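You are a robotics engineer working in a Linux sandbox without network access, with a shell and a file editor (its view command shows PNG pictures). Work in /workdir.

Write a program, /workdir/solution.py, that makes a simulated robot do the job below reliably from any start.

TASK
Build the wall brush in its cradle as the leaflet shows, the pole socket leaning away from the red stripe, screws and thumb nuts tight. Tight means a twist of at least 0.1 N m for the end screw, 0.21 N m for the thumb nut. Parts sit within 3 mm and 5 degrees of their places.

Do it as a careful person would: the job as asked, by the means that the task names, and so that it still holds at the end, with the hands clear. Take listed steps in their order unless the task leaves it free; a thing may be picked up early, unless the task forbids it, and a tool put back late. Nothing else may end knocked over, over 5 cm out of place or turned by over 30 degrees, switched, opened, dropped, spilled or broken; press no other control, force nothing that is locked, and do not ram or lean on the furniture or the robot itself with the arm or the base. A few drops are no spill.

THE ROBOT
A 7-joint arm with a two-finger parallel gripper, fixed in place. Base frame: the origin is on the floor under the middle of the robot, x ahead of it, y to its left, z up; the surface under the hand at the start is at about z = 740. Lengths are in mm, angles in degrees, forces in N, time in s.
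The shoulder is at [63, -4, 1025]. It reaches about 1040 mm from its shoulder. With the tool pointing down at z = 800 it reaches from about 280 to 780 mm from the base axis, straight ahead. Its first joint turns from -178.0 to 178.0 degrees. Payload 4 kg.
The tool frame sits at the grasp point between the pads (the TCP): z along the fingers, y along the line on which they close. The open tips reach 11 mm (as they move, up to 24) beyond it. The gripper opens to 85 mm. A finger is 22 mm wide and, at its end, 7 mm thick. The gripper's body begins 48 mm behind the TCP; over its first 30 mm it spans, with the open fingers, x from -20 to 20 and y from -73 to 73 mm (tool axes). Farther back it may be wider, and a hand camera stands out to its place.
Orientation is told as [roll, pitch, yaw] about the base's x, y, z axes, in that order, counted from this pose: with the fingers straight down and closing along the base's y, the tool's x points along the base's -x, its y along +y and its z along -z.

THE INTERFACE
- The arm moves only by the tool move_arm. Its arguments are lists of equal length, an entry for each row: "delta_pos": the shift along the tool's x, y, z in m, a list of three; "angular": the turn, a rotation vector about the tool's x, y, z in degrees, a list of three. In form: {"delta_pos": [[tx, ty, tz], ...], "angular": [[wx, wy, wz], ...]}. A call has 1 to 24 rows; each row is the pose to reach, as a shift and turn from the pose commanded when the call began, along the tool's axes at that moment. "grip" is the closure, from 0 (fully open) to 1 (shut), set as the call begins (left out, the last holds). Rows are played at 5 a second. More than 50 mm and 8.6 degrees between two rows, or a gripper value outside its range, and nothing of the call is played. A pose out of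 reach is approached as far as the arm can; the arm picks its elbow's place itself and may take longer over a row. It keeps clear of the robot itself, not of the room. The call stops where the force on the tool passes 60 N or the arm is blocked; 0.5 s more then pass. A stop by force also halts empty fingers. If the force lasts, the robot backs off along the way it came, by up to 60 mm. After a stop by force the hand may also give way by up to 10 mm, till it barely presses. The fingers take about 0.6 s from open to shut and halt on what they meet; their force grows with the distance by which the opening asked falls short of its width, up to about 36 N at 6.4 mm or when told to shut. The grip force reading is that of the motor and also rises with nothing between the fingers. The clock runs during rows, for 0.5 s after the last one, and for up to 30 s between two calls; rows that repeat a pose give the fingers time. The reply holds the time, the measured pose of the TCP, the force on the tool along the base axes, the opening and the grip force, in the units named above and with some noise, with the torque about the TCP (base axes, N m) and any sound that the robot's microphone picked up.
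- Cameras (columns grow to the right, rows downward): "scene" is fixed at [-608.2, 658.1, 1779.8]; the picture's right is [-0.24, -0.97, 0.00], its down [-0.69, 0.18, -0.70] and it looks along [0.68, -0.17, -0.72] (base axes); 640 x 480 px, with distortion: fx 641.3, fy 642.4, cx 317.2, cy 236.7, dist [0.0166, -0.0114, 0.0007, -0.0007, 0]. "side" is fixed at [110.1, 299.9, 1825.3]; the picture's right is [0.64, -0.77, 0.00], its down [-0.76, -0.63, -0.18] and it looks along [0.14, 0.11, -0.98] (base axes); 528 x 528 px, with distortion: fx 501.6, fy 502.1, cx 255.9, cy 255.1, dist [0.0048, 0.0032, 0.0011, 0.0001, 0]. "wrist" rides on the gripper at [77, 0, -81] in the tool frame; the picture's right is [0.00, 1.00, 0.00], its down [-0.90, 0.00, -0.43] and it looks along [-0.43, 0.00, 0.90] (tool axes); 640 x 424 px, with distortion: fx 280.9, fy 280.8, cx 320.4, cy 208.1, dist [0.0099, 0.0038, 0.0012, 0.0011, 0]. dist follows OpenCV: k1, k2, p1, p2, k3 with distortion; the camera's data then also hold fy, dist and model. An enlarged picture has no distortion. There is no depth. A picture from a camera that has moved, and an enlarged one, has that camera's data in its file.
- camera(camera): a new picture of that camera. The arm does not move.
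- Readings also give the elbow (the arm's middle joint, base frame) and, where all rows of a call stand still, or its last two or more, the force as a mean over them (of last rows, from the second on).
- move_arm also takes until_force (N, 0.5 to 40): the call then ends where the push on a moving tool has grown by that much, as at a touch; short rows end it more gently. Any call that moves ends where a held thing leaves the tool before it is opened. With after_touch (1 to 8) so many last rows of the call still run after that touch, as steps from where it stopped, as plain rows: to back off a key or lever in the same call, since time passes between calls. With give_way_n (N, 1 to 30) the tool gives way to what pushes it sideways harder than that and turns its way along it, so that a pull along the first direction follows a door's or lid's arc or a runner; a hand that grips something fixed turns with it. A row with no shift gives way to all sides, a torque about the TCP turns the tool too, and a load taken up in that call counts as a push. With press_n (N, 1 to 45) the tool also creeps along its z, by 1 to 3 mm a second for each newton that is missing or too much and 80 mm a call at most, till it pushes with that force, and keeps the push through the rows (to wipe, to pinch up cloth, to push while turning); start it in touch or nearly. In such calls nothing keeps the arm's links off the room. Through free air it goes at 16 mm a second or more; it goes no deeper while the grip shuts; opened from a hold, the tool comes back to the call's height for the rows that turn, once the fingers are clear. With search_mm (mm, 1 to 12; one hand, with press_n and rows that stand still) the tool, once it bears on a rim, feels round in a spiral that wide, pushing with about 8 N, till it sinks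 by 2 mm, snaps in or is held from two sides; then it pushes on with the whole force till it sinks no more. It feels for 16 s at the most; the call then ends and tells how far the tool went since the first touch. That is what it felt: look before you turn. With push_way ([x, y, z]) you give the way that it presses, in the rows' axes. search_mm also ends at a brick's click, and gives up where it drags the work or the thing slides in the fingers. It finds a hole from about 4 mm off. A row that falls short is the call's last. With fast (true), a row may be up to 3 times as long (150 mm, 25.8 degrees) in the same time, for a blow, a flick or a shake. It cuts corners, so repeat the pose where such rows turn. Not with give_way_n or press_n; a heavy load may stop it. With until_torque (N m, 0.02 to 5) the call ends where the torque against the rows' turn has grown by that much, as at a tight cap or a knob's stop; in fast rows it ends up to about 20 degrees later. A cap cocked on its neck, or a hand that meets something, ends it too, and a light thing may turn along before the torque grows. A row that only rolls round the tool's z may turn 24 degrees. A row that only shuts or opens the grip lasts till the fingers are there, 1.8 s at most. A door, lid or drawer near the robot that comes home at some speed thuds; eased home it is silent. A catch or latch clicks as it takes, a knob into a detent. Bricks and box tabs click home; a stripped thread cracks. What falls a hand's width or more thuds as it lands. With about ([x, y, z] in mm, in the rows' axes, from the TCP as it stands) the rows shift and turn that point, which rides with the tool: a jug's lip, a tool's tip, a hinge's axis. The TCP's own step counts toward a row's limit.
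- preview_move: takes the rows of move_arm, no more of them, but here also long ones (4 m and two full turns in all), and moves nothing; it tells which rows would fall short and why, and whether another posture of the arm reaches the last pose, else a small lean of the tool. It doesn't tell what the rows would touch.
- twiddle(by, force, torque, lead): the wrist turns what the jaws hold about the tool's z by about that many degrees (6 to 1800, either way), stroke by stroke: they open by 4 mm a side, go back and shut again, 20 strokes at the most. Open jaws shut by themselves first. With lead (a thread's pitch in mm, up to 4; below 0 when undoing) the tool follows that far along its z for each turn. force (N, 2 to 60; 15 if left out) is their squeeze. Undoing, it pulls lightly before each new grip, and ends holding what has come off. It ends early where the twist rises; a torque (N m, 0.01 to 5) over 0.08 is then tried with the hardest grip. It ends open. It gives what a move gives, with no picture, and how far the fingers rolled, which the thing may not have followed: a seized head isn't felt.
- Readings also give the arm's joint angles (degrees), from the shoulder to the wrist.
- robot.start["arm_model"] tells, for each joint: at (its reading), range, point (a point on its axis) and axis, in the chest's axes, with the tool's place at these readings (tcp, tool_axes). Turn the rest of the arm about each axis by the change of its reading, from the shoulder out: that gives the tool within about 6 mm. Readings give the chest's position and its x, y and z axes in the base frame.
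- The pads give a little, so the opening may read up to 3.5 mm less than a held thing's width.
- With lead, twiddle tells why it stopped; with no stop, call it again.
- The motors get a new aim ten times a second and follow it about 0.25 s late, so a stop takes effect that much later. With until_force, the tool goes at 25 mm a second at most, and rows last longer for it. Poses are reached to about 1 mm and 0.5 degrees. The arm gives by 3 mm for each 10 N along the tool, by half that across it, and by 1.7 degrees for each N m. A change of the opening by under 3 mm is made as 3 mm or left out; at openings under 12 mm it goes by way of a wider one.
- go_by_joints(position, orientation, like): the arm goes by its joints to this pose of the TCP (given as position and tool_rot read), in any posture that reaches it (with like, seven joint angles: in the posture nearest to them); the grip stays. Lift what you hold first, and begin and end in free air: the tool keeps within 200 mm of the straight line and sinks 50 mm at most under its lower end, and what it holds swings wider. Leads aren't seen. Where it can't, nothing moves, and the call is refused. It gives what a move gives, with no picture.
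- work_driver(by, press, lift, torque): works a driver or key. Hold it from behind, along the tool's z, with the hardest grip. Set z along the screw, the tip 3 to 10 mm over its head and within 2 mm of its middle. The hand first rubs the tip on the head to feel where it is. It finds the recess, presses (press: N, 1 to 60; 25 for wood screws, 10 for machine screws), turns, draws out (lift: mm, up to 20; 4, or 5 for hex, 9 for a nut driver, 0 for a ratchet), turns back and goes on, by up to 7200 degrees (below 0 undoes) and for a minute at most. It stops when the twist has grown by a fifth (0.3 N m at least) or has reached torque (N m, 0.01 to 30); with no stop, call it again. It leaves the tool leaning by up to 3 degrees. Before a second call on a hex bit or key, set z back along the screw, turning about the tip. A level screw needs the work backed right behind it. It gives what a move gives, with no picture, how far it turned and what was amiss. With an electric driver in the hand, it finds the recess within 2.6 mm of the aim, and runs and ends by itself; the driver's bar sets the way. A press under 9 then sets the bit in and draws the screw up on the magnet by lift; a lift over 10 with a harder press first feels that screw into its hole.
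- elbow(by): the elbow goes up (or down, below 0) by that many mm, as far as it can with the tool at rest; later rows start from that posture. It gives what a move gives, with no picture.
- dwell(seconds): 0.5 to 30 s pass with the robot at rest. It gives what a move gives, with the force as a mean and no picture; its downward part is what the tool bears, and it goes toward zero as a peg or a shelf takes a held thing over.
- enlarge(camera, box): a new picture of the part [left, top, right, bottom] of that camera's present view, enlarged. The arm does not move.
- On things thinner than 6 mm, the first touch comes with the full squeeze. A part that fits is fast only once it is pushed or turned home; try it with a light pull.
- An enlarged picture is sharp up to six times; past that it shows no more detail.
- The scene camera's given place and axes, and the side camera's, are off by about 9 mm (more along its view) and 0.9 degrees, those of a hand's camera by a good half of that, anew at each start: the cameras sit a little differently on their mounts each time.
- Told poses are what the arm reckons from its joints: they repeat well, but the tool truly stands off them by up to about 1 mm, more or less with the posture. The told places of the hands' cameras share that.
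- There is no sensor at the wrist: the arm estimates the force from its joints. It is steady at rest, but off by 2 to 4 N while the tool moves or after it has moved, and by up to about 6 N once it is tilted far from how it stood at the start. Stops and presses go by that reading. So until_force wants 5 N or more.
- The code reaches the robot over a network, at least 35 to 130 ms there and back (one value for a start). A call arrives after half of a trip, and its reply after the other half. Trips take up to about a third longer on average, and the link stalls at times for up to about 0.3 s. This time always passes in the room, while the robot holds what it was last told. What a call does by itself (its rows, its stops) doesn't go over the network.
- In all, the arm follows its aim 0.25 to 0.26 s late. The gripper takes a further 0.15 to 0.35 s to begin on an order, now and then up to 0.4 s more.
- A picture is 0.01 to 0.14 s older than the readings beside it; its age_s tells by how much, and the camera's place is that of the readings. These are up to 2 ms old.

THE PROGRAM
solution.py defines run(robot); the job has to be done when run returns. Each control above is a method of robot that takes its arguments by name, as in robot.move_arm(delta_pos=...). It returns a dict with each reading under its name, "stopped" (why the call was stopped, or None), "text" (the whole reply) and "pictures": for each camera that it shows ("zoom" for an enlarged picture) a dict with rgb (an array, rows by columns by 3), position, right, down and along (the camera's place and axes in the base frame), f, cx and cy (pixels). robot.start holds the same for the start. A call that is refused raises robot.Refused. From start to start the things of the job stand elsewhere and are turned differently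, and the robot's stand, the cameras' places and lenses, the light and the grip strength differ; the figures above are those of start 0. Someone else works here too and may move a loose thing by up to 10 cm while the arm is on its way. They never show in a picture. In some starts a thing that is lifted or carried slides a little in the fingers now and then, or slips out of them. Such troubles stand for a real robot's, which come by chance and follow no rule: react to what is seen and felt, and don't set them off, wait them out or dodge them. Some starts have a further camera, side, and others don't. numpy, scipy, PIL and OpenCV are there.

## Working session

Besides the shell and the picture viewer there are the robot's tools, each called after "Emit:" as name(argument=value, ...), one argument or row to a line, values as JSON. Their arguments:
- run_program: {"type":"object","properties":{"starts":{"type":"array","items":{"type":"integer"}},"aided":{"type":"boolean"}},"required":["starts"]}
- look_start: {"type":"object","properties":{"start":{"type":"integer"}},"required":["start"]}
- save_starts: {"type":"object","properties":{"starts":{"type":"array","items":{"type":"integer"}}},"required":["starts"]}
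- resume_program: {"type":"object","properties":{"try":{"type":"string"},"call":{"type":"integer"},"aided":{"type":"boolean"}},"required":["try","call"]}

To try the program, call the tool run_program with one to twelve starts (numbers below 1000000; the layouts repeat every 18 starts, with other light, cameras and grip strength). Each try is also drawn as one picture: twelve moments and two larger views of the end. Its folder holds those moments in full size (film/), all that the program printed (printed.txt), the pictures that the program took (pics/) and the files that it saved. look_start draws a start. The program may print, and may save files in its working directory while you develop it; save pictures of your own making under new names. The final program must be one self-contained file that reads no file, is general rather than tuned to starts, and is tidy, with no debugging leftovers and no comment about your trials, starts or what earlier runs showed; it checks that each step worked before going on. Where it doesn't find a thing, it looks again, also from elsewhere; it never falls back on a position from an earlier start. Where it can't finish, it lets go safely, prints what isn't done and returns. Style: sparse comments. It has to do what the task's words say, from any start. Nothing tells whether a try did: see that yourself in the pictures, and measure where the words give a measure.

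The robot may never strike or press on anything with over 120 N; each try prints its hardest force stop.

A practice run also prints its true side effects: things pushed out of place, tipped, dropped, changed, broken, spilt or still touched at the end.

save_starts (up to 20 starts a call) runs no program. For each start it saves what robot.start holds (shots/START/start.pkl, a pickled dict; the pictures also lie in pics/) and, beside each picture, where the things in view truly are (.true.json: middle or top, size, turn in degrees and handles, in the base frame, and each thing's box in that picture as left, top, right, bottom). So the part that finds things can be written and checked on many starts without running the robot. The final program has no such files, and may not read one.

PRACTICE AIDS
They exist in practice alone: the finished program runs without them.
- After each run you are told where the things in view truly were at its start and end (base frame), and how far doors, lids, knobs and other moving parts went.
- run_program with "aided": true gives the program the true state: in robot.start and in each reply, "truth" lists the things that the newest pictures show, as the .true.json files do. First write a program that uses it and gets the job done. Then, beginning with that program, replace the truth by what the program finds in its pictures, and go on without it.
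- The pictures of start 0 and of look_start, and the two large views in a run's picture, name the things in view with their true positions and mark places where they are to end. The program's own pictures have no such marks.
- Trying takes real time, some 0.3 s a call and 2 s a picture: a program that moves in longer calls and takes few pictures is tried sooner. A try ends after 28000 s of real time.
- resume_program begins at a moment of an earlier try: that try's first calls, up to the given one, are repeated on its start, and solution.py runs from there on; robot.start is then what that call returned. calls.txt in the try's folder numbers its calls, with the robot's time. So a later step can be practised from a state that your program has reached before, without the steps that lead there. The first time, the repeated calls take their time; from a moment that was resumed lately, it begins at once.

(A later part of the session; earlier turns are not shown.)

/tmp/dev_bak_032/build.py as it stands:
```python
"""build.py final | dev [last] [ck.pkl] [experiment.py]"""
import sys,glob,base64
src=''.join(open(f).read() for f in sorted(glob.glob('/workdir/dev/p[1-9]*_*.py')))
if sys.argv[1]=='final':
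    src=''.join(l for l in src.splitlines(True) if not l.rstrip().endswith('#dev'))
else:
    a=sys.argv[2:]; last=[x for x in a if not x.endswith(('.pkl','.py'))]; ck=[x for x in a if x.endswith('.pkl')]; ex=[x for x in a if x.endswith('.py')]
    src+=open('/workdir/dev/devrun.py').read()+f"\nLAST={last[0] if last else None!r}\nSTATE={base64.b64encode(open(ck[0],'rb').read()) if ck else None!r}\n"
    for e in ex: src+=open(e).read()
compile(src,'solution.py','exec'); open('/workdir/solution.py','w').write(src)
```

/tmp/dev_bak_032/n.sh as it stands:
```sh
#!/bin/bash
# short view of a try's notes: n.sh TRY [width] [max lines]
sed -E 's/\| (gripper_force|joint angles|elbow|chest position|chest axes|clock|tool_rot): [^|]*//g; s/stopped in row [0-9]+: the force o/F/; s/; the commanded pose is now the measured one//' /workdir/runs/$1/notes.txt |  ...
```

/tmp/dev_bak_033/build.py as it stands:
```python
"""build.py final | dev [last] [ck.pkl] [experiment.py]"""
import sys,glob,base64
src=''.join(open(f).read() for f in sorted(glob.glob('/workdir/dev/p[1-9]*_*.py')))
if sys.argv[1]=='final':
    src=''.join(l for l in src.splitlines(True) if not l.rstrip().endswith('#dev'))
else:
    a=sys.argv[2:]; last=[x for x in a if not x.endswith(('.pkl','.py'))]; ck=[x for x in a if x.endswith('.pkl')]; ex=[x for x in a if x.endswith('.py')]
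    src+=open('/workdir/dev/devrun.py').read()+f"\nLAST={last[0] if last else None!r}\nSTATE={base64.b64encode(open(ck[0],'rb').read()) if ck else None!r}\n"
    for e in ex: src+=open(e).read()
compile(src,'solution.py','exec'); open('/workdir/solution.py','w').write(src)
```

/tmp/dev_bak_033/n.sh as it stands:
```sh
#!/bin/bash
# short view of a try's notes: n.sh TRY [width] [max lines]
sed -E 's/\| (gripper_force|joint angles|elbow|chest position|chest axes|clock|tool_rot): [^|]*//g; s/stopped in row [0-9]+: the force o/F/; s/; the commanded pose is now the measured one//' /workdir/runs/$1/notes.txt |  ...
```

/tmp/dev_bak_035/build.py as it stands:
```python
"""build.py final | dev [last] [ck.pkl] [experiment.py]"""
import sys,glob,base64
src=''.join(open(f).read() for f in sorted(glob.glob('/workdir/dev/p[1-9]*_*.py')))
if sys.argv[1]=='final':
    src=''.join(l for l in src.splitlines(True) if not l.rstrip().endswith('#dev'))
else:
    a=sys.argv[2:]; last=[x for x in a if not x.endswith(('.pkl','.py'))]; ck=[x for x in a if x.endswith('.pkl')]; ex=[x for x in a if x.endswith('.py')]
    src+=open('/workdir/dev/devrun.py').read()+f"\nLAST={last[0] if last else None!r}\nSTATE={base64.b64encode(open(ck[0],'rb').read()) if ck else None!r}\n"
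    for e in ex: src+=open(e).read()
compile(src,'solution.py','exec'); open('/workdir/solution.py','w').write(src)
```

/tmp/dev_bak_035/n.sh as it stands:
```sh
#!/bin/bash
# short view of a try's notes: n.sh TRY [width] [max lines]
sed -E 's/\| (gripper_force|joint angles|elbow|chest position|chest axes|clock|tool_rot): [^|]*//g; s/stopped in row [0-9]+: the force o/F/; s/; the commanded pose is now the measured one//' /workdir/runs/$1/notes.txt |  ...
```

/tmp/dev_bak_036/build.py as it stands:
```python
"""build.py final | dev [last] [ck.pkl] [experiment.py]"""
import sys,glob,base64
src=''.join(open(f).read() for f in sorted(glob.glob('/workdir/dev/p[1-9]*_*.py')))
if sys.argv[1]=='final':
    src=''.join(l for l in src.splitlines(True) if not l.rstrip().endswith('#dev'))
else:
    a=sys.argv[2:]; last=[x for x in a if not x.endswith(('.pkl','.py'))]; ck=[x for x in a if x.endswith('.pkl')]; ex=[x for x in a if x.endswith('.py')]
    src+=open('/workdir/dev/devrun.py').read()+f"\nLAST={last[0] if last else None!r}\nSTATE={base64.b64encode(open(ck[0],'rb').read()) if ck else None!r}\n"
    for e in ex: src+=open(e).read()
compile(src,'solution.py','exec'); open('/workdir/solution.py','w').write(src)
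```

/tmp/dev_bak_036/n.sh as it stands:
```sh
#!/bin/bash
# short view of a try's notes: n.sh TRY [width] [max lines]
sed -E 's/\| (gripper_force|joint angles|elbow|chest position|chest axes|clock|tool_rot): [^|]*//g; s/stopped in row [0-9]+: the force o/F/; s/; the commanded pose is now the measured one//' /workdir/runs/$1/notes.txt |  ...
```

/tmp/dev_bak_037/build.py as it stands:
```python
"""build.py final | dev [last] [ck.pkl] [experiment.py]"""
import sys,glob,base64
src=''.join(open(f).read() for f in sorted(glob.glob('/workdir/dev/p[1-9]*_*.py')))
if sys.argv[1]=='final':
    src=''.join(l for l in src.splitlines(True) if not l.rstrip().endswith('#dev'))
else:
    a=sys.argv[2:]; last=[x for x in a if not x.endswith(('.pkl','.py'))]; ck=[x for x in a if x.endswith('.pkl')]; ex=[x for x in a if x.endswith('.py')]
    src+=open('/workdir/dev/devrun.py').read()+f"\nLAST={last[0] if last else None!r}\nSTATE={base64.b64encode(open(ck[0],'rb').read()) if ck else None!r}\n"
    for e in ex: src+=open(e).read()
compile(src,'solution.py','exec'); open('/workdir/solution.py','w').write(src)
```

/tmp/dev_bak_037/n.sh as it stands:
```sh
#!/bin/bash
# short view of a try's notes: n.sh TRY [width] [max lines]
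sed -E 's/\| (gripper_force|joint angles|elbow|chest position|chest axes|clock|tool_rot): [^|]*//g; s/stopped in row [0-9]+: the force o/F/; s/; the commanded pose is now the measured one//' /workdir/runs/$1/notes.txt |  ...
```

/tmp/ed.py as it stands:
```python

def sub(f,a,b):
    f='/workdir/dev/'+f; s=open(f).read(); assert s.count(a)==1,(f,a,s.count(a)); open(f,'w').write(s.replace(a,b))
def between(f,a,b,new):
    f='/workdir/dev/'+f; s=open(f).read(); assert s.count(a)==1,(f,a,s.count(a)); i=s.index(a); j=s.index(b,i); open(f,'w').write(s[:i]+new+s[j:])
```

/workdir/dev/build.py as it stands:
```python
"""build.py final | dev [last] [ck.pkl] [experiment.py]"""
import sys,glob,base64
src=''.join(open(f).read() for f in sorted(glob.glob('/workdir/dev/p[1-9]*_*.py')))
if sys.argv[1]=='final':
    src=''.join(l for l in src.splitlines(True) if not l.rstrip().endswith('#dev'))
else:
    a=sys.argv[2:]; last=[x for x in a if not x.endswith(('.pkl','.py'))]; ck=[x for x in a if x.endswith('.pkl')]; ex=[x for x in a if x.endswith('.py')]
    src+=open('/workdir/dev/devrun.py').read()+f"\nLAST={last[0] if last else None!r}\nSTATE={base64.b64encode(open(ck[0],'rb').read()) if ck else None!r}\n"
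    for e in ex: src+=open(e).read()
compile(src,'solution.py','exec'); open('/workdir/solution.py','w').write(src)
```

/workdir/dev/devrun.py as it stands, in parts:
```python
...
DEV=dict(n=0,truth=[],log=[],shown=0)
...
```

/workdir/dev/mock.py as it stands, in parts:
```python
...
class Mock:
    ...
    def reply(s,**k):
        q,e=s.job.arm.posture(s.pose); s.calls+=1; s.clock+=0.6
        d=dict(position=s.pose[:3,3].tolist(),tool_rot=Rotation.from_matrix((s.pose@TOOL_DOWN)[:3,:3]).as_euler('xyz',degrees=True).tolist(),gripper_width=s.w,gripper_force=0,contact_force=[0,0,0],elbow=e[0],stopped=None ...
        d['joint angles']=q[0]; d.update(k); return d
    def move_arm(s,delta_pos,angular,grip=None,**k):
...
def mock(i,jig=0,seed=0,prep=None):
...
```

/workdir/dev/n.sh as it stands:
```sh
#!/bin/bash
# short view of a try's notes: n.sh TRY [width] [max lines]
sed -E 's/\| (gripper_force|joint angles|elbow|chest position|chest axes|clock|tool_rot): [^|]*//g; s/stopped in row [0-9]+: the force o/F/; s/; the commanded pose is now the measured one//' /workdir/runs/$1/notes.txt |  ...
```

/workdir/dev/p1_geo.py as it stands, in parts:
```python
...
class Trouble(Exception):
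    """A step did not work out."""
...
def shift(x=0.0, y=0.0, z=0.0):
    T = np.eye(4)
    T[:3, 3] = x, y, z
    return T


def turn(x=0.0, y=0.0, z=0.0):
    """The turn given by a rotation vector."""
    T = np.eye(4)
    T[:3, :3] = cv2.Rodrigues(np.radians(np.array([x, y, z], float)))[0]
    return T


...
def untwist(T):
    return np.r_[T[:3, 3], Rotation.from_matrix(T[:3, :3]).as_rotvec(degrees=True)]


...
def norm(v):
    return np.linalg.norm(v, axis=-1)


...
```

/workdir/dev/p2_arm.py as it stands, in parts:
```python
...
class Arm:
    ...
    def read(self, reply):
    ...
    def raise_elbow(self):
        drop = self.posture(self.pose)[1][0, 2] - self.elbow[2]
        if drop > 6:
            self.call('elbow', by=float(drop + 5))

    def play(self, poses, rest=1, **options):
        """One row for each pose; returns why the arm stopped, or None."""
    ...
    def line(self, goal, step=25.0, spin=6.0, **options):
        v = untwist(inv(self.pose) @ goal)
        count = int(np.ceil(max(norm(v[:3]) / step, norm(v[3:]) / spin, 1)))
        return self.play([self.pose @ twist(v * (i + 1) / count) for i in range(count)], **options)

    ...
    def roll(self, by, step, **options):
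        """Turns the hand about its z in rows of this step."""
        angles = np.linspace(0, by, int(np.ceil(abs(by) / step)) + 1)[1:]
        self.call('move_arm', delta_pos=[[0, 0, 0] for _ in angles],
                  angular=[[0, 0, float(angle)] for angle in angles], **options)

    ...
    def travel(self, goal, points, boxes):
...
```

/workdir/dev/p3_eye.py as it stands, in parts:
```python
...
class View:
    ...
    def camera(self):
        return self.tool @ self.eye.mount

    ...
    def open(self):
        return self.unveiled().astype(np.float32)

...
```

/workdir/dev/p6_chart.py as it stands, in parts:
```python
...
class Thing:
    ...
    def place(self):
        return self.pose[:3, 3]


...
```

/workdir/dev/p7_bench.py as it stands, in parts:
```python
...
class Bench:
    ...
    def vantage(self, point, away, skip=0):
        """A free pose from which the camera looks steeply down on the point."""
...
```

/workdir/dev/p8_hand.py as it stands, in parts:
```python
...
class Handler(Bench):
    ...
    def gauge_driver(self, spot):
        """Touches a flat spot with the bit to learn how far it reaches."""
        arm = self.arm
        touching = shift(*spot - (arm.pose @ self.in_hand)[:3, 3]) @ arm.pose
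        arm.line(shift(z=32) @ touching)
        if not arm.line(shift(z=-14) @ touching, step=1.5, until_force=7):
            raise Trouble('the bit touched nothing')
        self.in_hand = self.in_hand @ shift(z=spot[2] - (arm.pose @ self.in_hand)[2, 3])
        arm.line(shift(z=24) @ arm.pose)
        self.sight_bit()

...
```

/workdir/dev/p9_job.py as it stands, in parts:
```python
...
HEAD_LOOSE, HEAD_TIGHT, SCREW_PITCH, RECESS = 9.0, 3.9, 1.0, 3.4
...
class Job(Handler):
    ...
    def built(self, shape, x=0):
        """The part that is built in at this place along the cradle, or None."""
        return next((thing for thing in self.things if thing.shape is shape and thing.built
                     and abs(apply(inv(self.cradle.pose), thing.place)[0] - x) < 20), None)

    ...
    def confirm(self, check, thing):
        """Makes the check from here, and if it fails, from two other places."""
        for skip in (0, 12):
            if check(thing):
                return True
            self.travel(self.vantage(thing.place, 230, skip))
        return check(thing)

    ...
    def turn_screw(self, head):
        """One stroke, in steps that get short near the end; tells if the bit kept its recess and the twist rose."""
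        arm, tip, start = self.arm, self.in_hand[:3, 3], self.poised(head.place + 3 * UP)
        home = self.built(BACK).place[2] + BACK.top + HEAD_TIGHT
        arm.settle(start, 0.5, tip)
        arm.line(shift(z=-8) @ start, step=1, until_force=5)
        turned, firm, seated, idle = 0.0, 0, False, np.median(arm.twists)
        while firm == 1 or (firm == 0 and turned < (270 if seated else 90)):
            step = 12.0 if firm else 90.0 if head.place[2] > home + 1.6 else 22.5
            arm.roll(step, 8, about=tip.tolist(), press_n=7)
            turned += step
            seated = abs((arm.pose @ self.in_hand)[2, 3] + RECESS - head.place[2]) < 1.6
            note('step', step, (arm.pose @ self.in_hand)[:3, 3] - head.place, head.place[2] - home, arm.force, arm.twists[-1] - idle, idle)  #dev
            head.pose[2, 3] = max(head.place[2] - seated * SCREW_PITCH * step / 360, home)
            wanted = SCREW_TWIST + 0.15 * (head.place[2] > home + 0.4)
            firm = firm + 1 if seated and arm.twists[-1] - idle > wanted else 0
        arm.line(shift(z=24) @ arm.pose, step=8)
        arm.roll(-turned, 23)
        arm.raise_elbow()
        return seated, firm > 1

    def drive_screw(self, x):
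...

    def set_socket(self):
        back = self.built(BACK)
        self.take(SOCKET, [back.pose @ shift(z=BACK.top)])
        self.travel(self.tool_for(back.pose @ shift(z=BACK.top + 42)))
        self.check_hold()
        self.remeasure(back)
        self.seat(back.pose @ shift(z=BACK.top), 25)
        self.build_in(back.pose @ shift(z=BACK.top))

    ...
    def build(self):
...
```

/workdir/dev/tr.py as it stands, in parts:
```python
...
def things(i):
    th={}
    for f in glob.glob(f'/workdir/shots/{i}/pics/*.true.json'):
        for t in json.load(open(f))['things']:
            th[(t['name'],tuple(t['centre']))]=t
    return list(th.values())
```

Emit:
resume_program(
  try="037_start108",
  call=509,
  aided=true,
)

```text
start 108: the program ran to its end; ended at 863 s after 9 calls; force stops 0; side effects: wb tools pz is still touched; picture: runs/038_start108/film.png
truly, at the start (base frame, mm): brush frame middle [269.0, 416.0, 756.0], turned -97.0 degrees; vinyl bristle block middle [109.0, 766.0, 764.0], turned -71.0 degrees; concrete bristle block middle [152.0, 620.0, 764.0], turned 30.0 degrees; grout bristle block middle [74.0, 546.0, 764.0], turned -140.0 degrees; concrete bristle block middle [70.0, 640.0, 764.0], turned -22.0 degrees; vinyl bristle block middle [269.0, 762.0, 764.0], turned -131.0 degrees; brush back middle [448.0, 543.0, 758.0], turned -29.0 degrees; pole socket middle [657.0, 241.0, 788.0], turned 66.0 degrees; end screw middle [378.0, 308.0, 744.0], turned 86.0 degrees; thumb nut middle [424.0, 222.0, 749.0], turned -158.0 degrees; end screw middle [504.0, 199.0, 744.0], turned -138.0 degrees; thumb nut middle [402.0, 162.0, 749.0], turned 50.0 degrees; frame rest middle [237.0, 378.0, 746.0], turned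 -45.0 degrees
truly, at the end (base frame, mm): brush frame middle [332.0, 467.0, 790.0], turned -45.0 degrees; vinyl bristle block middle [399.0, 399.0, 785.0], turned -45.0 degrees; concrete bristle block middle [298.0, 501.0, 781.0], turned -45.0 degrees; grout bristle block middle [332.0, 467.0, 782.0], turned 135.0 degrees; concrete bristle block middle [365.0, 433.0, 784.0], turned -45.0 degrees; vinyl bristle block middle [264.0, 535.0, 779.0], turned 135.0 degrees; brush back middle [330.0, 468.0, 814.0], turned -45.0 degrees; pole socket middle [657.0, 241.0, 788.0], turned 66.0 degrees; end screw middle [236.0, 564.0, 799.0], turned 107.0 degrees; thumb nut middle [424.0, 222.0, 749.0], turned -158.0 degrees; end screw middle [427.0, 371.0, 808.0], turned -7.0 degrees; thumb nut middle [402.0, 162.0, 749.0], turned 50.0 degrees; cross screwdriver middle [423.0, 376.0, 925.0], turned -6.0 degrees; screw block middle [481.0, 269.0, 749.0], turned -45.0 degrees; frame rest middle [237.0, 378.0, 746.0], turned -45.0 degrees; tool block middle [557.0, 123.0, 775.0], turned 51.0 degrees
start [425.7, 375.3, 962.8] [0.1, -0.1, 77.9] [-0.9, -0.1, 5.4] [-0.05, 0.25, 0.0] [('brush back', [328.0, 470.0, 810.0], 0)]
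lift [427.1, 374.8, 983.2] [0.3, -0.2, 77.9] [-0.8, -0.4, -3.3] [-0.01, 0.01, -0.01] [('brush back', [329.0, 469.0, 820.0], 4)]
roll [427.5, 374.6, 983.7] [0.0, -0.2, 170.0] [-1.7, 1.2, -1.4] [-0.37, -0.28, 0.15] [('brush back', [330.0, 468.0, 814.0], 2)]
roll [426.5, 375.2, 984.4] [0.1, 0.2, -97.9] [0.0, 0.9, 0.6] [-0.14, -0.21, 0.17] [('brush back', [330.0, 468.0, 814.0], 2)]
roll [425.6, 375.7, 984.1] [0.2, -0.1, -6.1] [0.0, 1.2, 0.1] [-0.39, 0.08, 0.12] [('brush back', [330.0, 468.0, 814.0], 2)]
```

```bash
cd /workdir; cat > solution.py <<'E'
import numpy as np
def run(robot):
    def t(tag, r):
        p = robot.camera(camera='wrist')
        b = [(x['name'], x['centre'], x['tilt'], x['yaw']) for x in p.get('truth', []) if x['name'] in ('brush back','end screw','cross screwdriver')]
        print(tag, r['position'], r['tool_rot'], r['contact_force'], r['moment'], b)
    t('start', robot.start)
    r = robot.move_arm(delta_pos=[[0, 0, 0]] * 2, angular=[[0, 0, -6]] * 2)
    t('back', r)
    r = robot.move_arm(delta_pos=[[0, 0, -0.006], [0, 0, -0.012], [0, 0, -0.018], [0, 0, -0.024], [0, 0, -0.024]], angular=[[0, 0, 0]] * 5)
    t('lift', r)
E
```

```text
(no output)
```

Emit:
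resume_program(
  try="037_start108",
  call=509,
  aided=true,
)

```text
start 108: the program ran to its end; ended at 858 s after 5 calls; force stops 0; side effects: wb tools pz is still touched; picture: runs/039_start108/film.png
truly, at the start (base frame, mm): brush frame middle [269.0, 416.0, 756.0], turned -97.0 degrees; vinyl bristle block middle [109.0, 766.0, 764.0], turned -71.0 degrees; concrete bristle block middle [152.0, 620.0, 764.0], turned 30.0 degrees; grout bristle block middle [74.0, 546.0, 764.0], turned -140.0 degrees; concrete bristle block middle [70.0, 640.0, 764.0], turned -22.0 degrees; vinyl bristle block middle [269.0, 762.0, 764.0], turned -131.0 degrees; brush back middle [448.0, 543.0, 758.0], turned -29.0 degrees; pole socket middle [657.0, 241.0, 788.0], turned 66.0 degrees; end screw middle [378.0, 308.0, 744.0], turned 86.0 degrees; thumb nut middle [424.0, 222.0, 749.0], turned -158.0 degrees; end screw middle [504.0, 199.0, 744.0], turned -138.0 degrees; thumb nut middle [402.0, 162.0, 749.0], turned 50.0 degrees; frame rest middle [237.0, 378.0, 746.0], turned -45.0 degrees
truly, at the end (base frame, mm): brush frame middle [329.0, 469.0, 786.0], turned -45.0 degrees; brush back middle [328.0, 470.0, 810.0], turned -45.0 degrees; pole socket middle [657.0, 241.0, 788.0], turned 66.0 degrees; end screw middle [233.0, 566.0, 798.0], turned 107.0 degrees; thumb nut middle [424.0, 222.0, 749.0], turned -158.0 degrees; end screw middle [425.0, 373.0, 799.0], turned -6.0 degrees; thumb nut middle [402.0, 162.0, 749.0], turned 50.0 degrees; cross screwdriver middle [426.0, 372.0, 924.0], turned 84.0 degrees; screw block middle [481.0, 269.0, 749.0], turned -45.0 degrees; frame rest middle [237.0, 378.0, 746.0], turned -45.0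 degrees; tool block middle [557.0, 123.0, 775.0], turned 51.0 degrees; leaflet middle [512.0, 756.0, 873.0], turned -48.0 degrees
start [425.7, 375.3, 962.8] [0.1, -0.1, 77.9] [-0.9, -0.1, 5.4] [-0.05, 0.25, 0.0] [('brush back', [328.0, 470.0, 810.0], 0, -45.0), ('end screw', [233.0, 566.0, 798.0], 0, 107.0), ('end screw', [425.0, 373.0, 799.0], 0, -7.0), ('cross screwdriver', [425.0, 372.0, 904.0], 0, 78.0)]
back [426.2, 375.5, 962.5] [0.4, -0.1, 84.0] [-3.5, -0.2, 5.1] [-0.03, -0.09, 0.14] [('brush back', [328.0, 470.0, 810.0], 0, -45.0), ('end screw', [233.0, 566.0, 798.0], 0, 107.0), ('end screw', [425.0, 373.0, 799.0], 0, -6.0), ('cross screwdriver', [426.0, 372.0, 904.0], 1, 84.0)]
lift [426.6, 375.2, 983.2] [0.1, 0.0, 84.1] [-0.6, 0.5, -0.9] [-0.1, -0.03, -0.15] [('brush back', [328.0, 470.0, 810.0], 0, -45.0), ('end screw', [233.0, 566.0, 798.0], 0, 107.0), ('end screw', [425.0, 373.0, 799.0], 0, -6.0), ('cross screwdriver', [426.0, 372.0, 924.0], 0, 84.0)]
```

```bash
cd /workdir; cat > /tmp/e42.py <<'E'
exec(open('/tmp/ed.py').read())
sub('p9_job.py','''        arm.line(shift(z=24) @ arm.pose, step=8)
        arm.roll(-turned, 23)
        arm.raise_elbow()
        return seated, firm > 1
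''','''        self.draw_bit(turned)
        return seated, firm > 1

    def draw_bit(self, turned):
        """Slackens the bit within its play as it rises, since under twist it clings and lifts the brush."""
        arm, rows = self.arm, [(0, -6), (0, -6), (3, -6), (6, -4), (8, -7), (10, -4), (16, -6), (24, -6)]
        arm.play(shift(z=z) @ arm.pose @ turn(z=angle) for z, angle in rows)
        arm.roll(6 - turned, 23)
        arm.raise_elbow()
''')
sub('p9_job.py','''    def set_socket(self):
        back = self.built(BACK)
''','''    def check_brush(self):
        """A brush that has ridden up on the cradle counts as a loose back, so that it is laid in again."""
        back = self.built(BACK)
        self.travel(self.vantage(back.place, 280))
        if not self.confirm(self.remeasure, back):
            back.built = False
            raise Trouble('the brush does not sit in its cradle')
        return back

    def set_socket(self):
        back = self.check_brush()
''')
E
python3 /tmp/e42.py; cat > /tmp/x42.py <<'E'
def experiment(job):
    DEV['n']=509
    job.built(HEAD,136).pose[2,3]=job.built(BACK).place[2]+BACK.top+HEAD_TIGHT+0.56
    job.arm.line(shift(z=24) @ job.arm.pose, step=8); job.arm.roll(-282,23); job.arm.raise_elbow()
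    job.build()
E
ls runs/037_start108/ck_04*; python3 dev/build.py dev "the socket" runs/037_start108/ck_0418_*.pkl /tmp/x42.py && python3 -c "import ast;ast.parse(open('solution.py').read())" && echo built
```

```text
runs/037_start108/ck_0418_11.pkl
built
```

Emit:
resume_program(
  try="037_start108",
  call=509,
  aided=false,
)

```text
start 108: the program ran to its end; ended at 1666 s after 474 calls; force stops 0; side effects: none; picture: runs/040_start108/film.png
truly, at the start (base frame, mm): brush frame middle [269.0, 416.0, 756.0], turned -97.0 degrees; vinyl bristle block middle [109.0, 766.0, 764.0], turned -71.0 degrees; concrete bristle block middle [152.0, 620.0, 764.0], turned 30.0 degrees; grout bristle block middle [74.0, 546.0, 764.0], turned -140.0 degrees; concrete bristle block middle [70.0, 640.0, 764.0], turned -22.0 degrees; vinyl bristle block middle [269.0, 762.0, 764.0], turned -131.0 degrees; brush back middle [448.0, 543.0, 758.0], turned -29.0 degrees; pole socket middle [657.0, 241.0, 788.0], turned 66.0 degrees; end screw middle [378.0, 308.0, 744.0], turned 86.0 degrees; thumb nut middle [424.0, 222.0, 749.0], turned -158.0 degrees; end screw middle [504.0, 199.0, 744.0], turned -138.0 degrees; thumb nut middle [402.0, 162.0, 749.0], turned 50.0 degrees; frame rest middle [237.0, 378.0, 746.0], turned -45.0 degrees
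truly, at the end (base frame, mm): brush frame middle [367.0, 466.0, 792.0], turned -58.0 degrees; vinyl bristle block middle [411.0, 383.0, 808.0], turned -58.0 degrees; concrete bristle block middle [335.0, 502.0, 781.0], turned -58.0 degrees; grout bristle block middle [360.0, 462.0, 790.0], turned 122.0 degrees; concrete bristle block middle [386.0, 422.0, 799.0], turned -58.0 degrees; vinyl bristle block middle [310.0, 542.0, 773.0], turned 122.0 degrees; brush back middle [385.0, 480.0, 797.0], turned -58.0 degrees; pole socket middle [608.0, 263.0, 763.0], turned 67.0 degrees; end screw middle [306.0, 586.0, 770.0], turned 115.0 degrees; thumb nut middle [424.0, 222.0, 749.0], turned -158.0 degrees; thumb nut middle [402.0, 162.0, 749.0], turned 50.0 degrees
tightening the screw at 136 mm: 'generator' object is not subscriptable
tightening the screw at 136 mm: the screw is not in its hole
recovering: the bit touched nothing
recovering: the bit touched nothing
recovering: the bit touched nothing
recovering: the bit touched nothing
the screw at 136 mm: the screw cannot be reached
the screw at 136 mm: the screw cannot be reached
the screw at 136 mm: the screw cannot be reached
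the screw at 136 mm: no free way was found
Not done: the screw at 136 mm
```

```bash
cd /workdir; dev/n.sh 040_start108 150
```

```text
518 bit 0.67 [ 2.7  0.1  0.   0.  -0.  -0.5] tip [ -0.1   0.1 162.6] 
520 bit 0.80 [ 0.1 -0.1  0.  -0.  -0.  -1.6] tip [ -0.2   0.  162.6] 
521 head 0.69 [6.5 0.1 0.  0.  0.  0. ]
525 step 22.50 [ 1.6 -0.9 -2.7] 0.56 [-1.6 -0.7  7. ] -0.14 0.05
526 step 22.50 [ 1.1 -1.5 -2.7] 0.50 [-2.  -2.4  5.4] 0.19 0.05
527 step 22.50 [ 1.4 -1.3 -2.8] 0.43 [-0.8 -0.8  6.3] -0.17 0.05
528 step 22.50 [ 0.3 -1.5 -2.7] 0.37 [-2.2 -1.6  7.1] -0.01 0.05
529 step 22.50 [-0.6 -1.1 -2.7] 0.31 [-2.7 -1.   7.5] 0.03 0.05
530 step 22.50 [-1.1 -0.2 -2.7] 0.25 [-2.5  0.   5.3] -0.06 0.05
531 step 22.50 [-1.1  0.9 -2.9] 0.18 [-3.4  0.2  5.6] -0.19 0.05
532 step 22.50 [-1.2  1.7 -2.9] 0.12 [-3.7  0.7  4.2] 0.03 0.05
533 step 22.50 [-1.   2.3 -2.9] 0.06 [-2.3  0.2  8. ] 0.04 0.05
534 step 22.50 [-0.4  3.2 -2.5] 0.00 [-2.1  1.3  8.4] 0.10 0.05
535 step 22.50 [ 0.7  2.8 -2.6] 0.00 [-1.5  1.2  6.1] 0.33 0.05
536 step 12.00 [ 0.4  2.2 -3. ] 0.00 [-2.4  1.7  6.2] 0.48 0.05
536 TROUBLE tightening the screw at 136 mm 'generator' object is not subscriptable Traceback (most recent call last):
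  File "solution.py", line 2111, in build
    method(*arguments)
    ~~~~~~^^^^^^^^^^^^
  File "solution.py", line 1967, in drive_screw
    seated, tight = self.turn_screw(head)
                    ~~~~~~~~~~~~~~~^^^^^^
  File "solution.py", line 1939, in turn_screw
    self.draw_bit(turned)
    ~~~~~~~~~~~~~^^^^^^^^
  File "solution.py", line 1945, in draw_bit
    arm.play(shift(z=z) @ arm.pose @ turn(z=angle) for z, angle in rows)
    ~~~~~~~~^^^^^^^^^^^^^^^^^^^^^^^^^^^^^^^^^^^^^^^^^^^^^^^^^^^^^^^^^^^^
  File "solution.py", line 283, in play
    poses = list(poses) + [poses[-1]] * rest
                           ~~~~~^^^^
TypeError: 'generator' object is not subscriptable

541 sight tool block 0.96 [-0.2  0.1 -0.   0.   0.   0. ] 
546 bit 0.56 [-3.9  0.   0.   0.  -0.   0.2] tip [  3.7   0.1 154.1] 
557 lower screwdriver None [-0.1  2.2  5.2] [ 0.8 -0.2  0.   0.2 -0.4  0. ]
560 sight tool block 0.92 [ 0.1 -0.1 -0.   0.   0.  -0. ] 
561 standing 0.59 [-2.6 -0.   3.6  0.3 -0.  -0. ] 
561 == done recovery 934.00 3
561 plan screwdriver (0, 16, array([  0.,   0., 154.,   0.,   0.,   0.]))
564 sight tool block 0.93 [ 0.1 -0.1 -0.   0.   0.  -0. ] 
565 standing 0.55 [-2.7  0.1  3.2  0.3  0.1 -0. ] 
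569 pick screwdriver 26.60 20.50 [0.  0.7 0.3] [ 0.1 -0.3 -0.4  0.3 -0.3  0.5]
580 bit 0.63 [ 5.9  0.   0.  -0.   0.  -0. ] tip [ -5.1   0.  178.4] 
582 bit 0.69 [ 0.2 -0.   0.  -0.   0.  -0.4] tip [ -5.3  -0.  178.4] 
583 head 0.22 [ 3.2 -2.1 -0.   0.   0.   0. ]
584 head 0.26 [ 3.3 -1.8  0.   0.   0.   0. ]
586 head 0.00 [0. 0. 0. 0. 0. 0.]
588 head 0.00 [0. 0. 0. 0. 0. 0.]
588 TROUBLE tightening the screw at 136 mm the screw is not in its hole 
595 sight tool block 0.99 [ 0.   0.6 -0.  -0.   0.   0. ] 
598 TROUBLE recovering the bit touched nothing 
601 sight tool block 0.98 [-0.1 -0.6 -0.   0.   0.  -0. ] 
604 TROUBLE recovering the bit touched nothing 
607 sight tool block 0.99 [-0.2  0.1 -0.  -0.   0.   0. ] 
610 TROUBLE recovering the bit touched nothing 
613 sight tool block 0.99 [ 0. -0. -0. -0.  0. -0.] 
616 TROUBLE recovering the bit touched nothing 
618 sound heard: thud
619 == done recovery 1042.80 8
619 plan screw (16, 16, array([ 15. ,  -0. ,  27.1,  31.3,  -0. , 177.3]))
623 sight screw 0.18 [ 8.9 -0.3  0.   0.   0.   3.6] 
625 ranked on_table [(0.58, 1, array([397., 331., 740.]), 0), (0.56, 1, array([429., 331., 740.]), 0), (0.31, 1, array([450., 352., 740.]), 0)] 
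627 ranked on_table [(0.58, 1, array([436., 334., 740.]), 0), (-0.16, 0, array([422., 334., 740.]), 0)] 
627 plan screw None
635 sight screw -0.00 [-23.9 -22.5   0.    0.    0.   -0. ] 
637 ranked on_table [(0.53, 1, array([399., 467., 740.]), 0), (0.38, 1, array([466., 357., 740.]), 0), (0.34, 1, array([421., 323., 740.]), 0)] 
639 ranked on_table [(0.59, 1, array([377., 493., 740.]), 0), (-0.4, 0, array([369., 493., 740.]), 0)] 
639 plan screw None
642 sight screw 0.00 [  2.2  -6.9   0.    0.    0.  175.8] 
644 ranked on_table [(0.62, 1, array([381., 488., 740.]), 0), (0.27, 1, array([443., 429., 740.]), 0), (0.25, 1, array([271., 611., 740.]), 0)] 
648 ranked on_table [(-0.11, 0, array([408., 482., 740.]), 0)] 
652 on top 0.34 0.66 [391.6 450.9 748. ] 
652 on top 0.31 0 [390.  393.1 807. ] 
652 on top 0.30 0 [374.7 413.5 807. ] 
655 ranked on_table [(0.62, 1, array([386., 483., 740.]), 0), (0.39, 1, array([446., 436., 740.]), 0), (0.21, 1, array([467., 343., 740.]), 0)] 
659 ranked on_table [(0.42, 1, array([408., 473., 740.]), 0), (-0.15, 0, array([419., 468., 740.]), 0)] 
661 ranked on_table [] []
696 chart tool block 1 [0.91, 0.5, 0.43, 0.26] 
696 chart socket 1 [0.38, 0.29, 0.29, 0.27] 
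696 chart frame rest 1 [0.7, 0.39, 0.34, 0.32] 
696 chart screw block 1 [0.91, 0.57, 0.51, 0.31] 
696 chart thumb nut 1 [0.81, 0.8, 0.16, 0.15, 0.14]  
696 chart screw 1 [np.float64(0.51), np.float64(0.44), np.float64(0.4), np.float64(0.37), np.float64(0.23)] 
696 chart screwdriver 1 [0.76, 0.43] 
696 chart socket 2 [0.76, 0.62, 0.42, 0.39, 0.38] 
696 plan screw (44, 16, array([ 12.4,  -0. ,  26.1,  12.6,  -0. , 179.6]))
702 sight screw 0.00 [ -6.3  -0.4   0.   -0.    0.  164.5] 
704 ranked on_table [(0.32, 1, array([661., 129., 740.]), 0), (0.31, 1, array([618., 173., 740.]), 0), (0.26, 1, array([642., 146., 740.]), 0)] 
706 ranked on_table [(0.33, 1, array([657., 122., 740.]), 0), (-0.2, 0, array([666., 123., 740.]), 0)] 
712 ranked on_table [(0.29, 1, array([621., 169., 740.]), 0), (0.06, 0, array([632., 183., 740.]), 0)] 
714 on top 0.16 0 [528.3  93.2 810. ] 
714 on top 0.01 0 [554.5 104.3 810. ] 
716 ranked on_table [(0.39, 1, array([751., -28., 740.]), 0), (0.31, 1, array([650., 124., 740.]), 0), (0.25, 1, array([620., 175., 740.]), 0)] 
718 ranked on_table [(-0.17, 0, array([741., -32., 740.]), 0)] 
721 ranked on_table [(0.32, 1, array([655., 121., 740.]), 0), (-0.19, 0, array([665., 121., 740.]), 0)] 
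723 ranked on_table [(0.29, 1, array([614., 172., 740.]), 0), (0.05, 0, array([632., 180., 740.]), 0)] 
725 ranked on_table [(np.float64(0.51), 1, array([380., 488., 740.]), 0), (np.float64(-0.39), 0, array([378., 490., 740.]), 0)] 
725 plan screw None
725 TROUBLE the screw at 136 mm the screw cannot be reached 
728 ranked on_table [(np.float64(0.61), 1, array([379., 490., 740.]), 0), (0.36, 1, array([396., 330., 740.]), 0), (0.27, 1, array([444., 434., 740.])
732 ranked on_table [(np.float64(0.55), 1, array([378., 491., 740.]), 0), (np.float64(-0.25), 0, array([367., 508., 740.]), 0)] 
732 == done recovery 1259.30 87
732 plan screw None
737 sight screw 0.00 [-4.   5.5  0.   0.   0.  -2.1] 
739 ranked on_table [(np.float64(0.54), 1, array([381., 488., 740.]), 0), (0.27, 1, array([436., 443., 740.]), 0), (0.25, 1, array([271., 612., 740.])
743 ranked on_table [(-0.08, 0, array([409., 480., 740.]), 0)] 
747 on top 0.35 0.66 [391.6 450.7 748. ] 
747 on top 0.28 0 [442.  409.4 748. ] 
747 on top 0.28 0 [311.3 514.6 807. ] 
750 ranked on_table [(np.float64(0.52), 1, array([386., 483., 740.]), 0), (0.38, 1, array([432., 430., 740.]), 0), (0.26, 1, array([371., 544., 740.])
754 ranked on_table [(0.4, 1, array([411., 472., 740.]), 0), (-0.21, 0, array([417., 465., 740.]), 0)] 
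756 ranked on_table [] []
762 ranked on_table [(np.float64(0.33), 1, array([657., 121., 740.]), 0), (np.float64(-0.21), 0, array([665., 122., 740.]), 0)] 
764 ranked on_table [] []
793 chart tool block 1 [0.88, 0.44, 0.43, 0.42] 
793 chart socket 1 [0.3, 0.25, 0.22, 0.16] 
793 chart frame rest 1 [0.76, 0.42, 0.37, 0.36] 
793 chart screw block 1 [0.93, 0.5, 0.5, 0.32] 
793 chart thumb nut 1 [0.8, 0.78, 0.16, 0.15, 0.12]  
793 chart screw 1 [np.float64(0.44), np.float64(0.36), np.float64(0.3), np.float64(0.25), np.float64(-0.05)] 
793 chart screwdriver 1 [0.75, 0.34] 
793 chart socket 2 [0.75, 0.62, 0.38, 0.37, 0.35] 
793 plan screw None
793 TROUBLE the screw at 136 mm the screw cannot be reached 
798 ranked on_table [(np.float64(0.31), 1, array([652., 121., 740.]), 0), (0.3, 0, array([685., 311., 740.]), 0), (0.26, 0, array([631., 181., 740.]),
800 ranked on_table [(np.float64(0.32), 1, array([656., 122., 740.]), 0), (np.float64(-0.19), 0, array([665., 122., 740.]), 0)] 
802 ranked on_table [(0.21, 1, array([713., 310., 740.]), 0), (0.03, 0, array([684., 302., 740.]), 0)] 
805 on top 0.46 0.48 [549.5 117.2 810. ] 
805 on top 0.31 0 [578.9 151.8 810. ] 
805 on top 0.27 0 [502.9 248.6 758. ] 
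807 ranked on_table [(np.float64(0.31), 1, array([653., 121., 740.]), 0), (np.float64(0.25), 1, array([639., 135., 740.]), 0), (0.24, 1, array([615., 
809 ranked on_table [(np.float64(0.32), 1, array([656., 122., 740.]), 0), (np.float64(-0.21), 0, array([665., 122., 740.]), 0)] 
809 == done recovery 1406.00 141
810 head 0.00 [0. 0. 0. 0. 0. 0.]
813 head 0.32 [3.  4.5 0.  0.  0.  0. ]
815 head 0.30 [5.2 4.1 0.  0.  0.  0. ]
817 ranked on_table [(np.float64(0.28), 1, array([648., 128., 740.]), 0), (np.float64(-0.36), 0, array([615., 165., 740.]), 0)] 
822 ranked on_table [(np.float64(0.33), 1, array([657., 121., 740.]), 0), (np.float64(-0.2), 0, array([665., 122., 740.]), 0)] 
824 ranked on_table [(0.31, 1, array([763.,  48., 740.]), 0), (-0.21, 0, array([752.,  51., 740.]), 0)] 
858 chart tool block 1 [0.93, 0.41, 0.38, 0.32] 
858 chart socket 1 [0.43, 0.28, 0.28, 0.27] 
858 chart frame rest 1 [0.74, 0.41, 0.39, 0.32] 
858 chart screw block 1 [0.93, 0.59, 0.5, 0.39] 
858 chart thumb nut 1 [0.79, 0.78, 0.16, 0.15, 0.13]  
858 chart screw 1 [np.float64(0.35), np.float64(0.29), np.float64(0.26), np.float64(0.24), np.float64(0.2)] 
858 chart screwdriver 1 [0.77, 0.44] 
858 chart socket 2 [0.73, 0.42, 0.35, 0.35, 0.33] 
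858 chart screw 1 [np.float64(0.29), np.float64(0.2), np.float64(0.14), np.float64(0.12), np.float64(0.07)] 
858 plan screw None
858 TROUBLE the screw at 136 mm the screw cannot be reached 
864 ranked on_table [(0.56, 1, array([474., 344., 740.]), 0), (np.float64(0.48), 1, array([386., 482., 740.]), 0), (0.4, 1, array([440., 442., 740.]),
867 ranked on_table [(0.44, 1, array([462., 363., 740.]), 0), (-0.21, 0, array([466., 354., 740.]), 0)] 
870 ranked on_table [(-0.14, 0, array([413., 473., 740.]), 0)] 
874 on top 0.53 0.40 [410.9 364.1 807. ] 
875 on top 0.35 0.51 [430.  421.3 748. ] 
875 on top 0.30 0 [344.3 474.7 807. ] 
878 ranked on_table [(np.float64(0.44), 1, array([386., 482., 740.]), 0), (0.36, 1, array([437., 446., 740.]), 0), (0.36, 1, array([393., 336., 740.])
882 ranked on_table [(np.float64(0.39), 1, array([376., 494., 740.]), 0), (-0.23, 0, array([413., 461., 740.]), 0)] 
884 ranked on_table [(0.41, 1, array([398., 469., 740.]), 0), (-0.11, 0, array([413., 466., 740.]), 0)] 
884 == done recovery 1521.00 184
885 head 0.30 [-1.   2.8 -0.   0.   0.   0. ]
887 head 0.26 [-0.3  6.3  0.   0.   0.   0. ]
889 head 0.29 [-1.6  5.2  0.   0.   0.   0. ]
893 ranked on_table [(0.32, 1, array([857., 159., 740.]), 0), (-0.28, 0, array([842., 155., 740.]), 0)] 
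925 chart tool block 1 [0.9, 0.52, 0.47, 0.37] 
925 chart socket 1 [0.42, 0.31, 0.28, 0.25] 
925 chart frame rest 1 [0.7, 0.41, 0.34, 0.28] 
925 chart screw block 1 [0.92, 0.51, 0.51, 0.36] 
925 chart thumb nut 1 [0.79, 0.79, 0.14, 0.13, 0.12]  
925 chart screw 1 [np.float64(0.36), np.float64(0.29), np.float64(0.26), np.float64(0.24), np.float64(0.22)] 
925 chart screwdriver 1 [0.75, 0.43] 
925 chart socket 2 [0.78, 0.64, 0.45, 0.38, 0.37] 
925 chart screw 1 [np.float64(0.26), np.float64(0.22), np.float64(0.15), np.float64(0.14), np.float64(0.06)] 
925 plan screw None
931 sight screw 0.00 [ 3.7 -3.4  0.  -0.   0.  -4.4] 
933 ranked on_table [(np.float64(0.47), 1, array([376., 493., 740.]), 0), (0.23, 1, array([434., 434., 740.]), 0), (0.22, 0, array([470., 340., 740.])
936 ranked on_table [(np.float64(0.4), 1, array([377., 491., 740.]), 0), (np.float64(-0.36), 0, array([365., 511., 740.]), 0)] 
939 on top 0.55 0.50 [410.7 369.9 807. ] 
940 on top 0.43 0.32 [418.2 434.9 748. ] 
941 on top 0.40 0.48 [339.6 483.1 807. ] 
945 ranked on_table [(0.57, 1, array([389., 339., 740.]), 0), (np.float64(0.46), 1, array([379., 489., 740.]), 0), (np.float64(0.31), 1, array([427., 
947 ranked on_table [] []
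951 ranked on_table [(np.float64(0.4), 1, array([376., 493., 740.]), 0), (np.float64(-0.38), 0, array([366., 510., 740.]), 0)] 
955 ranked on_table [] []
983 chart tool block 1 [0.87, 0.44, 0.43, 0.41] 
983 chart socket 1 [0.27, 0.25, 0.23, 0.18] 
983 chart frame rest 1 [0.77, 0.42, 0.36, 0.36] 
983 chart screw block 1 [0.93, 0.5, 0.47, 0.25] 
983 chart thumb nut 1 [0.83, 0.82, 0.16, 0.14, 0.13]  
983 chart screw 1 [np.float64(0.34), np.float64(0.31), np.float64(0.27), np.float64(0.25), np.float64(-0.02)] 
983 chart screwdriver 1 [0.79, 0.34] 
983 chart socket 2 [0.77, 0.61, 0.37, 0.36, 0.35] 
983 chart screw 1 [np.float64(0.28), np.float64(0.23), np.float64(0.07), np.float64(0.03), np.float64(-0.02)] 
983 plan screw None
983 TROUBLE the screw at 136 mm no free way was found 
983 END ['the screw at 136 mm', 'tightening the screw at 136 mm']
```

```bash
cd /workdir; cat > /tmp/e43.py <<'E'
exec(open('/tmp/ed.py').read())
sub('p9_job.py','''arm.play(shift(z=z) @ arm.pose @ turn(z=angle) for z, angle in rows)''','''arm.play([shift(z=z) @ arm.pose @ turn(z=angle) for z, angle in rows])''')
sub('p8_hand.py','''shift(z=-14) @ touching''','''shift(z=-30) @ touching''')
E
python3 /tmp/e43.py; cat dev/mock.py
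```

```text
# dry run of the whole job on a kinematic mock with perfect perception
__name__='x'
exec(open('/workdir/dev/lay.py').read())
import sys,traceback
LOG=[]
def note(*a,show=None):
    if str(a[0]).startswith('TROUBLE'): LOG.append(' '.join(map(str,a)))
def stepped(job,name): pass
def err(*a): return ''
_fit,_snug,_refine=fit,snug,refine
def fit(shape,pose,*a,**k): _fit(shape,pose,*a,**k); return pose,0.9
def snug(shape,pose,*a,**k): return pose,0.9
def refine(shape,pose,*a,**k): return pose,0.9
class Mock:
    Refused=type('Refused',(Exception,),{})
    def __init__(s,job): s.job=job; s.pose=job.arm.pose; s.w=85.; s.start=job.arm.robot.start; s.clock=0; s.turns=0; s.calls=0; s.minslack=99; s.q7=None
    def reply(s,**k):
        q,e=s.job.arm.posture(s.pose); s.calls+=1; s.clock+=0.6
        d=dict(position=s.pose[:3,3].tolist(),tool_rot=Rotation.from_matrix((s.pose@TOOL_DOWN)[:3,:3]).as_euler('xyz',degrees=True).tolist(),gripper_width=s.w,gripper_force=0,contact_force=[0,0,0],elbow=e[0],stopped=None,text='')
        d['joint angles']=q[0]; d.update(k); return d
    def move_arm(s,delta_pos,angular,grip=None,**k):
        rows=[twist(np.r_[np.array(p)*1000,a]) for p,a in zip(delta_pos,angular)]
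        for a,b in zip([np.eye(4)]+rows,rows):
            d,an=gap(a,b)
            if d>50 or an>8.6: raise s.Refused(f'row too long {d:.1f} {an:.1f}')
        sl=s.job.arm.slack([s.pose@r for r in rows]).min()
        if sl<-6: LOG.append(f'slack {sl:.0f} in '+'>'.join(f.name for f in traceback.extract_stack()[-8:-3]))
        s.pose=s.pose@rows[-1]; s.clock+=0.2*len(rows)
        if grip is not None: s.w=85*(1-grip) if grip<1 else s.width
        return s.reply()
    def elbow(s,by): return s.reply()
    def enlarge(s,camera,box):
        c=s.pose@s.job.eye.told_mount
        pic=dict(rgb=np.full((424,640,3),100,np.uint8),position=c[:3,3],right=c[:3,0],down=c[:3,1],along=c[:3,2],f=281,cx=320,cy=212)
        return s.reply(pictures={'zoom':pic})
    def work_driver(s,**k):
        tip=(s.pose@s.job.in_hand)[2,3]; s.pose=shift(z=808-tip)@s.pose; s.clock+=140
        return s.reply(stopped='the twist has grown')
    def twiddle(s,by,**k):
        s.turns+=by; s.clock+=3; s.w=36
        if s.turns>2300:
            if by<50: s.turns=0
            return s.reply(stopped='the twist at the wrist rose',**{'fingers rolled':3})
        s.pose=s.pose@turn(z=by)@shift(z=by/360*1.25); return s.reply(**{'fingers rolled':by})
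_pick=Handler.pick
def pick(self,thing,grasp): self.arm.robot.width=grasp.width; _pick(self,thing,grasp)
Handler.pick=pick
def mock(i,jig=0,seed=0,prep=None):
    job=layout(i,np.random.default_rng(i+100+seed),jig); job.middle=bearing(job.cradle.place-job.arm.shoulder); m=job.arm.robot=Mock(job); LOG.clear(); t=time.time()
    job.chart=lambda *a,**k:None
    def search(thing): LOG.append('search '+thing.shape.name)
    job.search=search
    if prep: prep(job)
    with contextlib.redirect_stdout(None): job.build()
    print(i,jig,[s[0] for s in job.steps_left()][:1],round(m.clock),m.calls,f'{time.time()-t:.0f}s',*[f'\n    {n}x {l[-500:]}' for l,n in collections.Counter(LOG).items()],flush=True)
    return job
if len(sys.argv)>1:
    for i in map(int,sys.argv[2:]): mock(i,int(sys.argv[1]))
```

```bash
cd /workdir; python3 - <<'E'
s=open('dev/mock.py').read()
s=s.replace("contact_force=[0,0,0],","contact_force=[0,0,0],moment=[0,0,0.1],")
s=s.replace("if d>50 or an>8.6:","if d>50 or an>(24 if d<1e-6 and abs(untwist(inv(a)@b)[3:5]).max()<1e-6 else 8.6):")
s=s.replace("        if grip is not None: s.w=","""        if k.get('until_force')==7: s.pose=shift(z=30)@s.pose; return s.reply(stopped='force')
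        if k.get('until_force')==5 or k.get('press_n')==7:
            tip=(s.pose@s.job.in_hand)[:3,3]; h=min((t for t in s.job.things if t.shape is HEAD),key=lambda t:norm(t.place-tip))
            s.pose=shift(z=h.place[2]-3.4-tip[2])@s.pose
            if 'press_n' in k and h.place[2]<s.job.built(BACK).place[2]+19: return s.reply(moment=[0,0,0.6])
        if grip is not None: s.w=""")
open('dev/mock.py','w').write(s)
E
grep -n "moment" dev/lay.py; sed -n 1,25p dev/lay.py | cut -c1-220; (for i in 0 5 9 17; do timeout 250 python3 dev/mock.py 0 $i & done; wait) 2>&1 | tail -30
```

```text
# synthetic jobs from the saved starts (planning tests only)
exec(open('/workdir/dev/off.py').read())
from tr import things as true_things
STRIPE=[(304,446),(375,375),(456,380),(430,375),(445,375),(445,446),(370,426),(445,304),(339,410),(386,441),(375,446),(304,446),(410,340),(447,287),(410,340),(445,375),(303,437),(430,199)]
def layout(i,rng=None,jig=0):
    s=pickle.load(open(f'/workdir/shots/{i}/start.pkl','rb')); r=R0(); r.start=s; job=Job(r)
    rng=rng or np.random.default_rng(i)
    C=shift(*STRIPE[i],740)@turn(z=-90 if i==17 else -45)@shift(y=34)
    job.cradle=Thing(CRADLE,C,True); job.unknown=0; job.things=[job.cradle,Thing(LEAFLET,C@shift(-40,228))]
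    job.outline=apply(C,[[560,-200,0],[560,450,0],[-560,450,0],[-560,-200,0]])[:,:2]
    T=true_things(i); names=[t['name'] for t in T]
    for t in T:
        sh=NM.get(t['name'])
        if sh in(None,LEAFLET,DRIVER): continue
        P=shift(*t['centre'][:2],740)@turn(z=rng.uniform(0,360) if sh is SCREW else t['yaw'])
        if sh is SOCKET: P=P@shift(y=-15)
        if sh is FRAME: P=shift(z=12)@P
        job.things.append(Thing(sh,P))
    if 'screw block' not in names: job.things.append(Thing(SCREW_BLOCK,C@shift(250,-34)))
    if 'tool block' not in names:
        for k in range(200):
            P=C@shift(rng.uniform(340,420),rng.uniform(-130,0))@turn(z=rng.uniform(60,120))
            for t in T:
                if t['name']=='cross screwdriver': P[:2,3]=t['centre'][:2]
            if norm((P[:3,3]-job.arm.shoulder)[:2])<660 and distance(apply(P,skin(TOOL_BLOCK.boxes,20)),boxes_of(job.things)).min()>15: break
0 0 [] 1279 634 19s
5 0 [] 1339 666 27s 
    1x slack -6 in put_away>set_down>sheathe>gauge_driver>line
17 0 [] 1334 663 33s
9 0 [] 1328 662 33s
```

```bash
cd /workdir; echo "MAXT=3; MAXC=150" >> /tmp/x42.py; python3 dev/build.py dev "the socket" runs/037_start108/ck_0418_11.pkl /tmp/x42.py && python3 -c "import ast;ast.parse(open('solution.py').read())" && grep -n -E "^MAXT|^LAST" solution.py | cut -c1-100
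```

```text
2199:LAST='the socket'
2206:MAXT=3; MAXC=150
```

Emit:
resume_program(
  try="037_start108",
  call=509,
  aided=false,
)

```text
start 108: the program ran to its end; ended at 1011 s after 90 calls; force stops 0; side effects: none; picture: runs/041_start108/film.png
truly, at the start (base frame, mm): brush frame middle [269.0, 416.0, 756.0], turned -97.0 degrees; vinyl bristle block middle [109.0, 766.0, 764.0], turned -71.0 degrees; concrete bristle block middle [152.0, 620.0, 764.0], turned 30.0 degrees; grout bristle block middle [74.0, 546.0, 764.0], turned -140.0 degrees; concrete bristle block middle [70.0, 640.0, 764.0], turned -22.0 degrees; vinyl bristle block middle [269.0, 762.0, 764.0], turned -131.0 degrees; brush back middle [448.0, 543.0, 758.0], turned -29.0 degrees; pole socket middle [657.0, 241.0, 788.0], turned 66.0 degrees; end screw middle [378.0, 308.0, 744.0], turned 86.0 degrees; thumb nut middle [424.0, 222.0, 749.0], turned -158.0 degrees; end screw middle [504.0, 199.0, 744.0], turned -138.0 degrees; thumb nut middle [402.0, 162.0, 749.0], turned 50.0 degrees; frame rest middle [237.0, 378.0, 746.0], turned -45.0 degrees
truly, at the end (base frame, mm): brush frame middle [329.0, 471.0, 786.0], turned -45.0 degrees; brush back middle [328.0, 471.0, 810.0], turned -45.0 degrees; pole socket middle [339.0, 482.0, 855.0], turned -45.0 degrees; end screw middle [233.0, 567.0, 798.0], turned 107.0 degrees; thumb nut middle [424.0, 222.0, 749.0], turned -158.0 degrees; end screw middle [425.0, 375.0, 798.0], turned 99.0 degrees; thumb nut middle [402.0, 162.0, 749.0], turned 50.0 degrees; frame rest middle [237.0, 378.0, 746.0], turned -45.0 degrees; screw block middle [481.0, 269.0, 749.0], turned -45.0 degrees; leaflet middle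 [512.0, 756.0, 873.0], turned -48.0 degrees; cross screwdriver middle [555.0, 121.0, 841.0], turned 50.0 degrees; tool block middle [556.0, 122.0, 775.0], turned 51.0 degrees
Not done: the thumb nut at -54 mm
```

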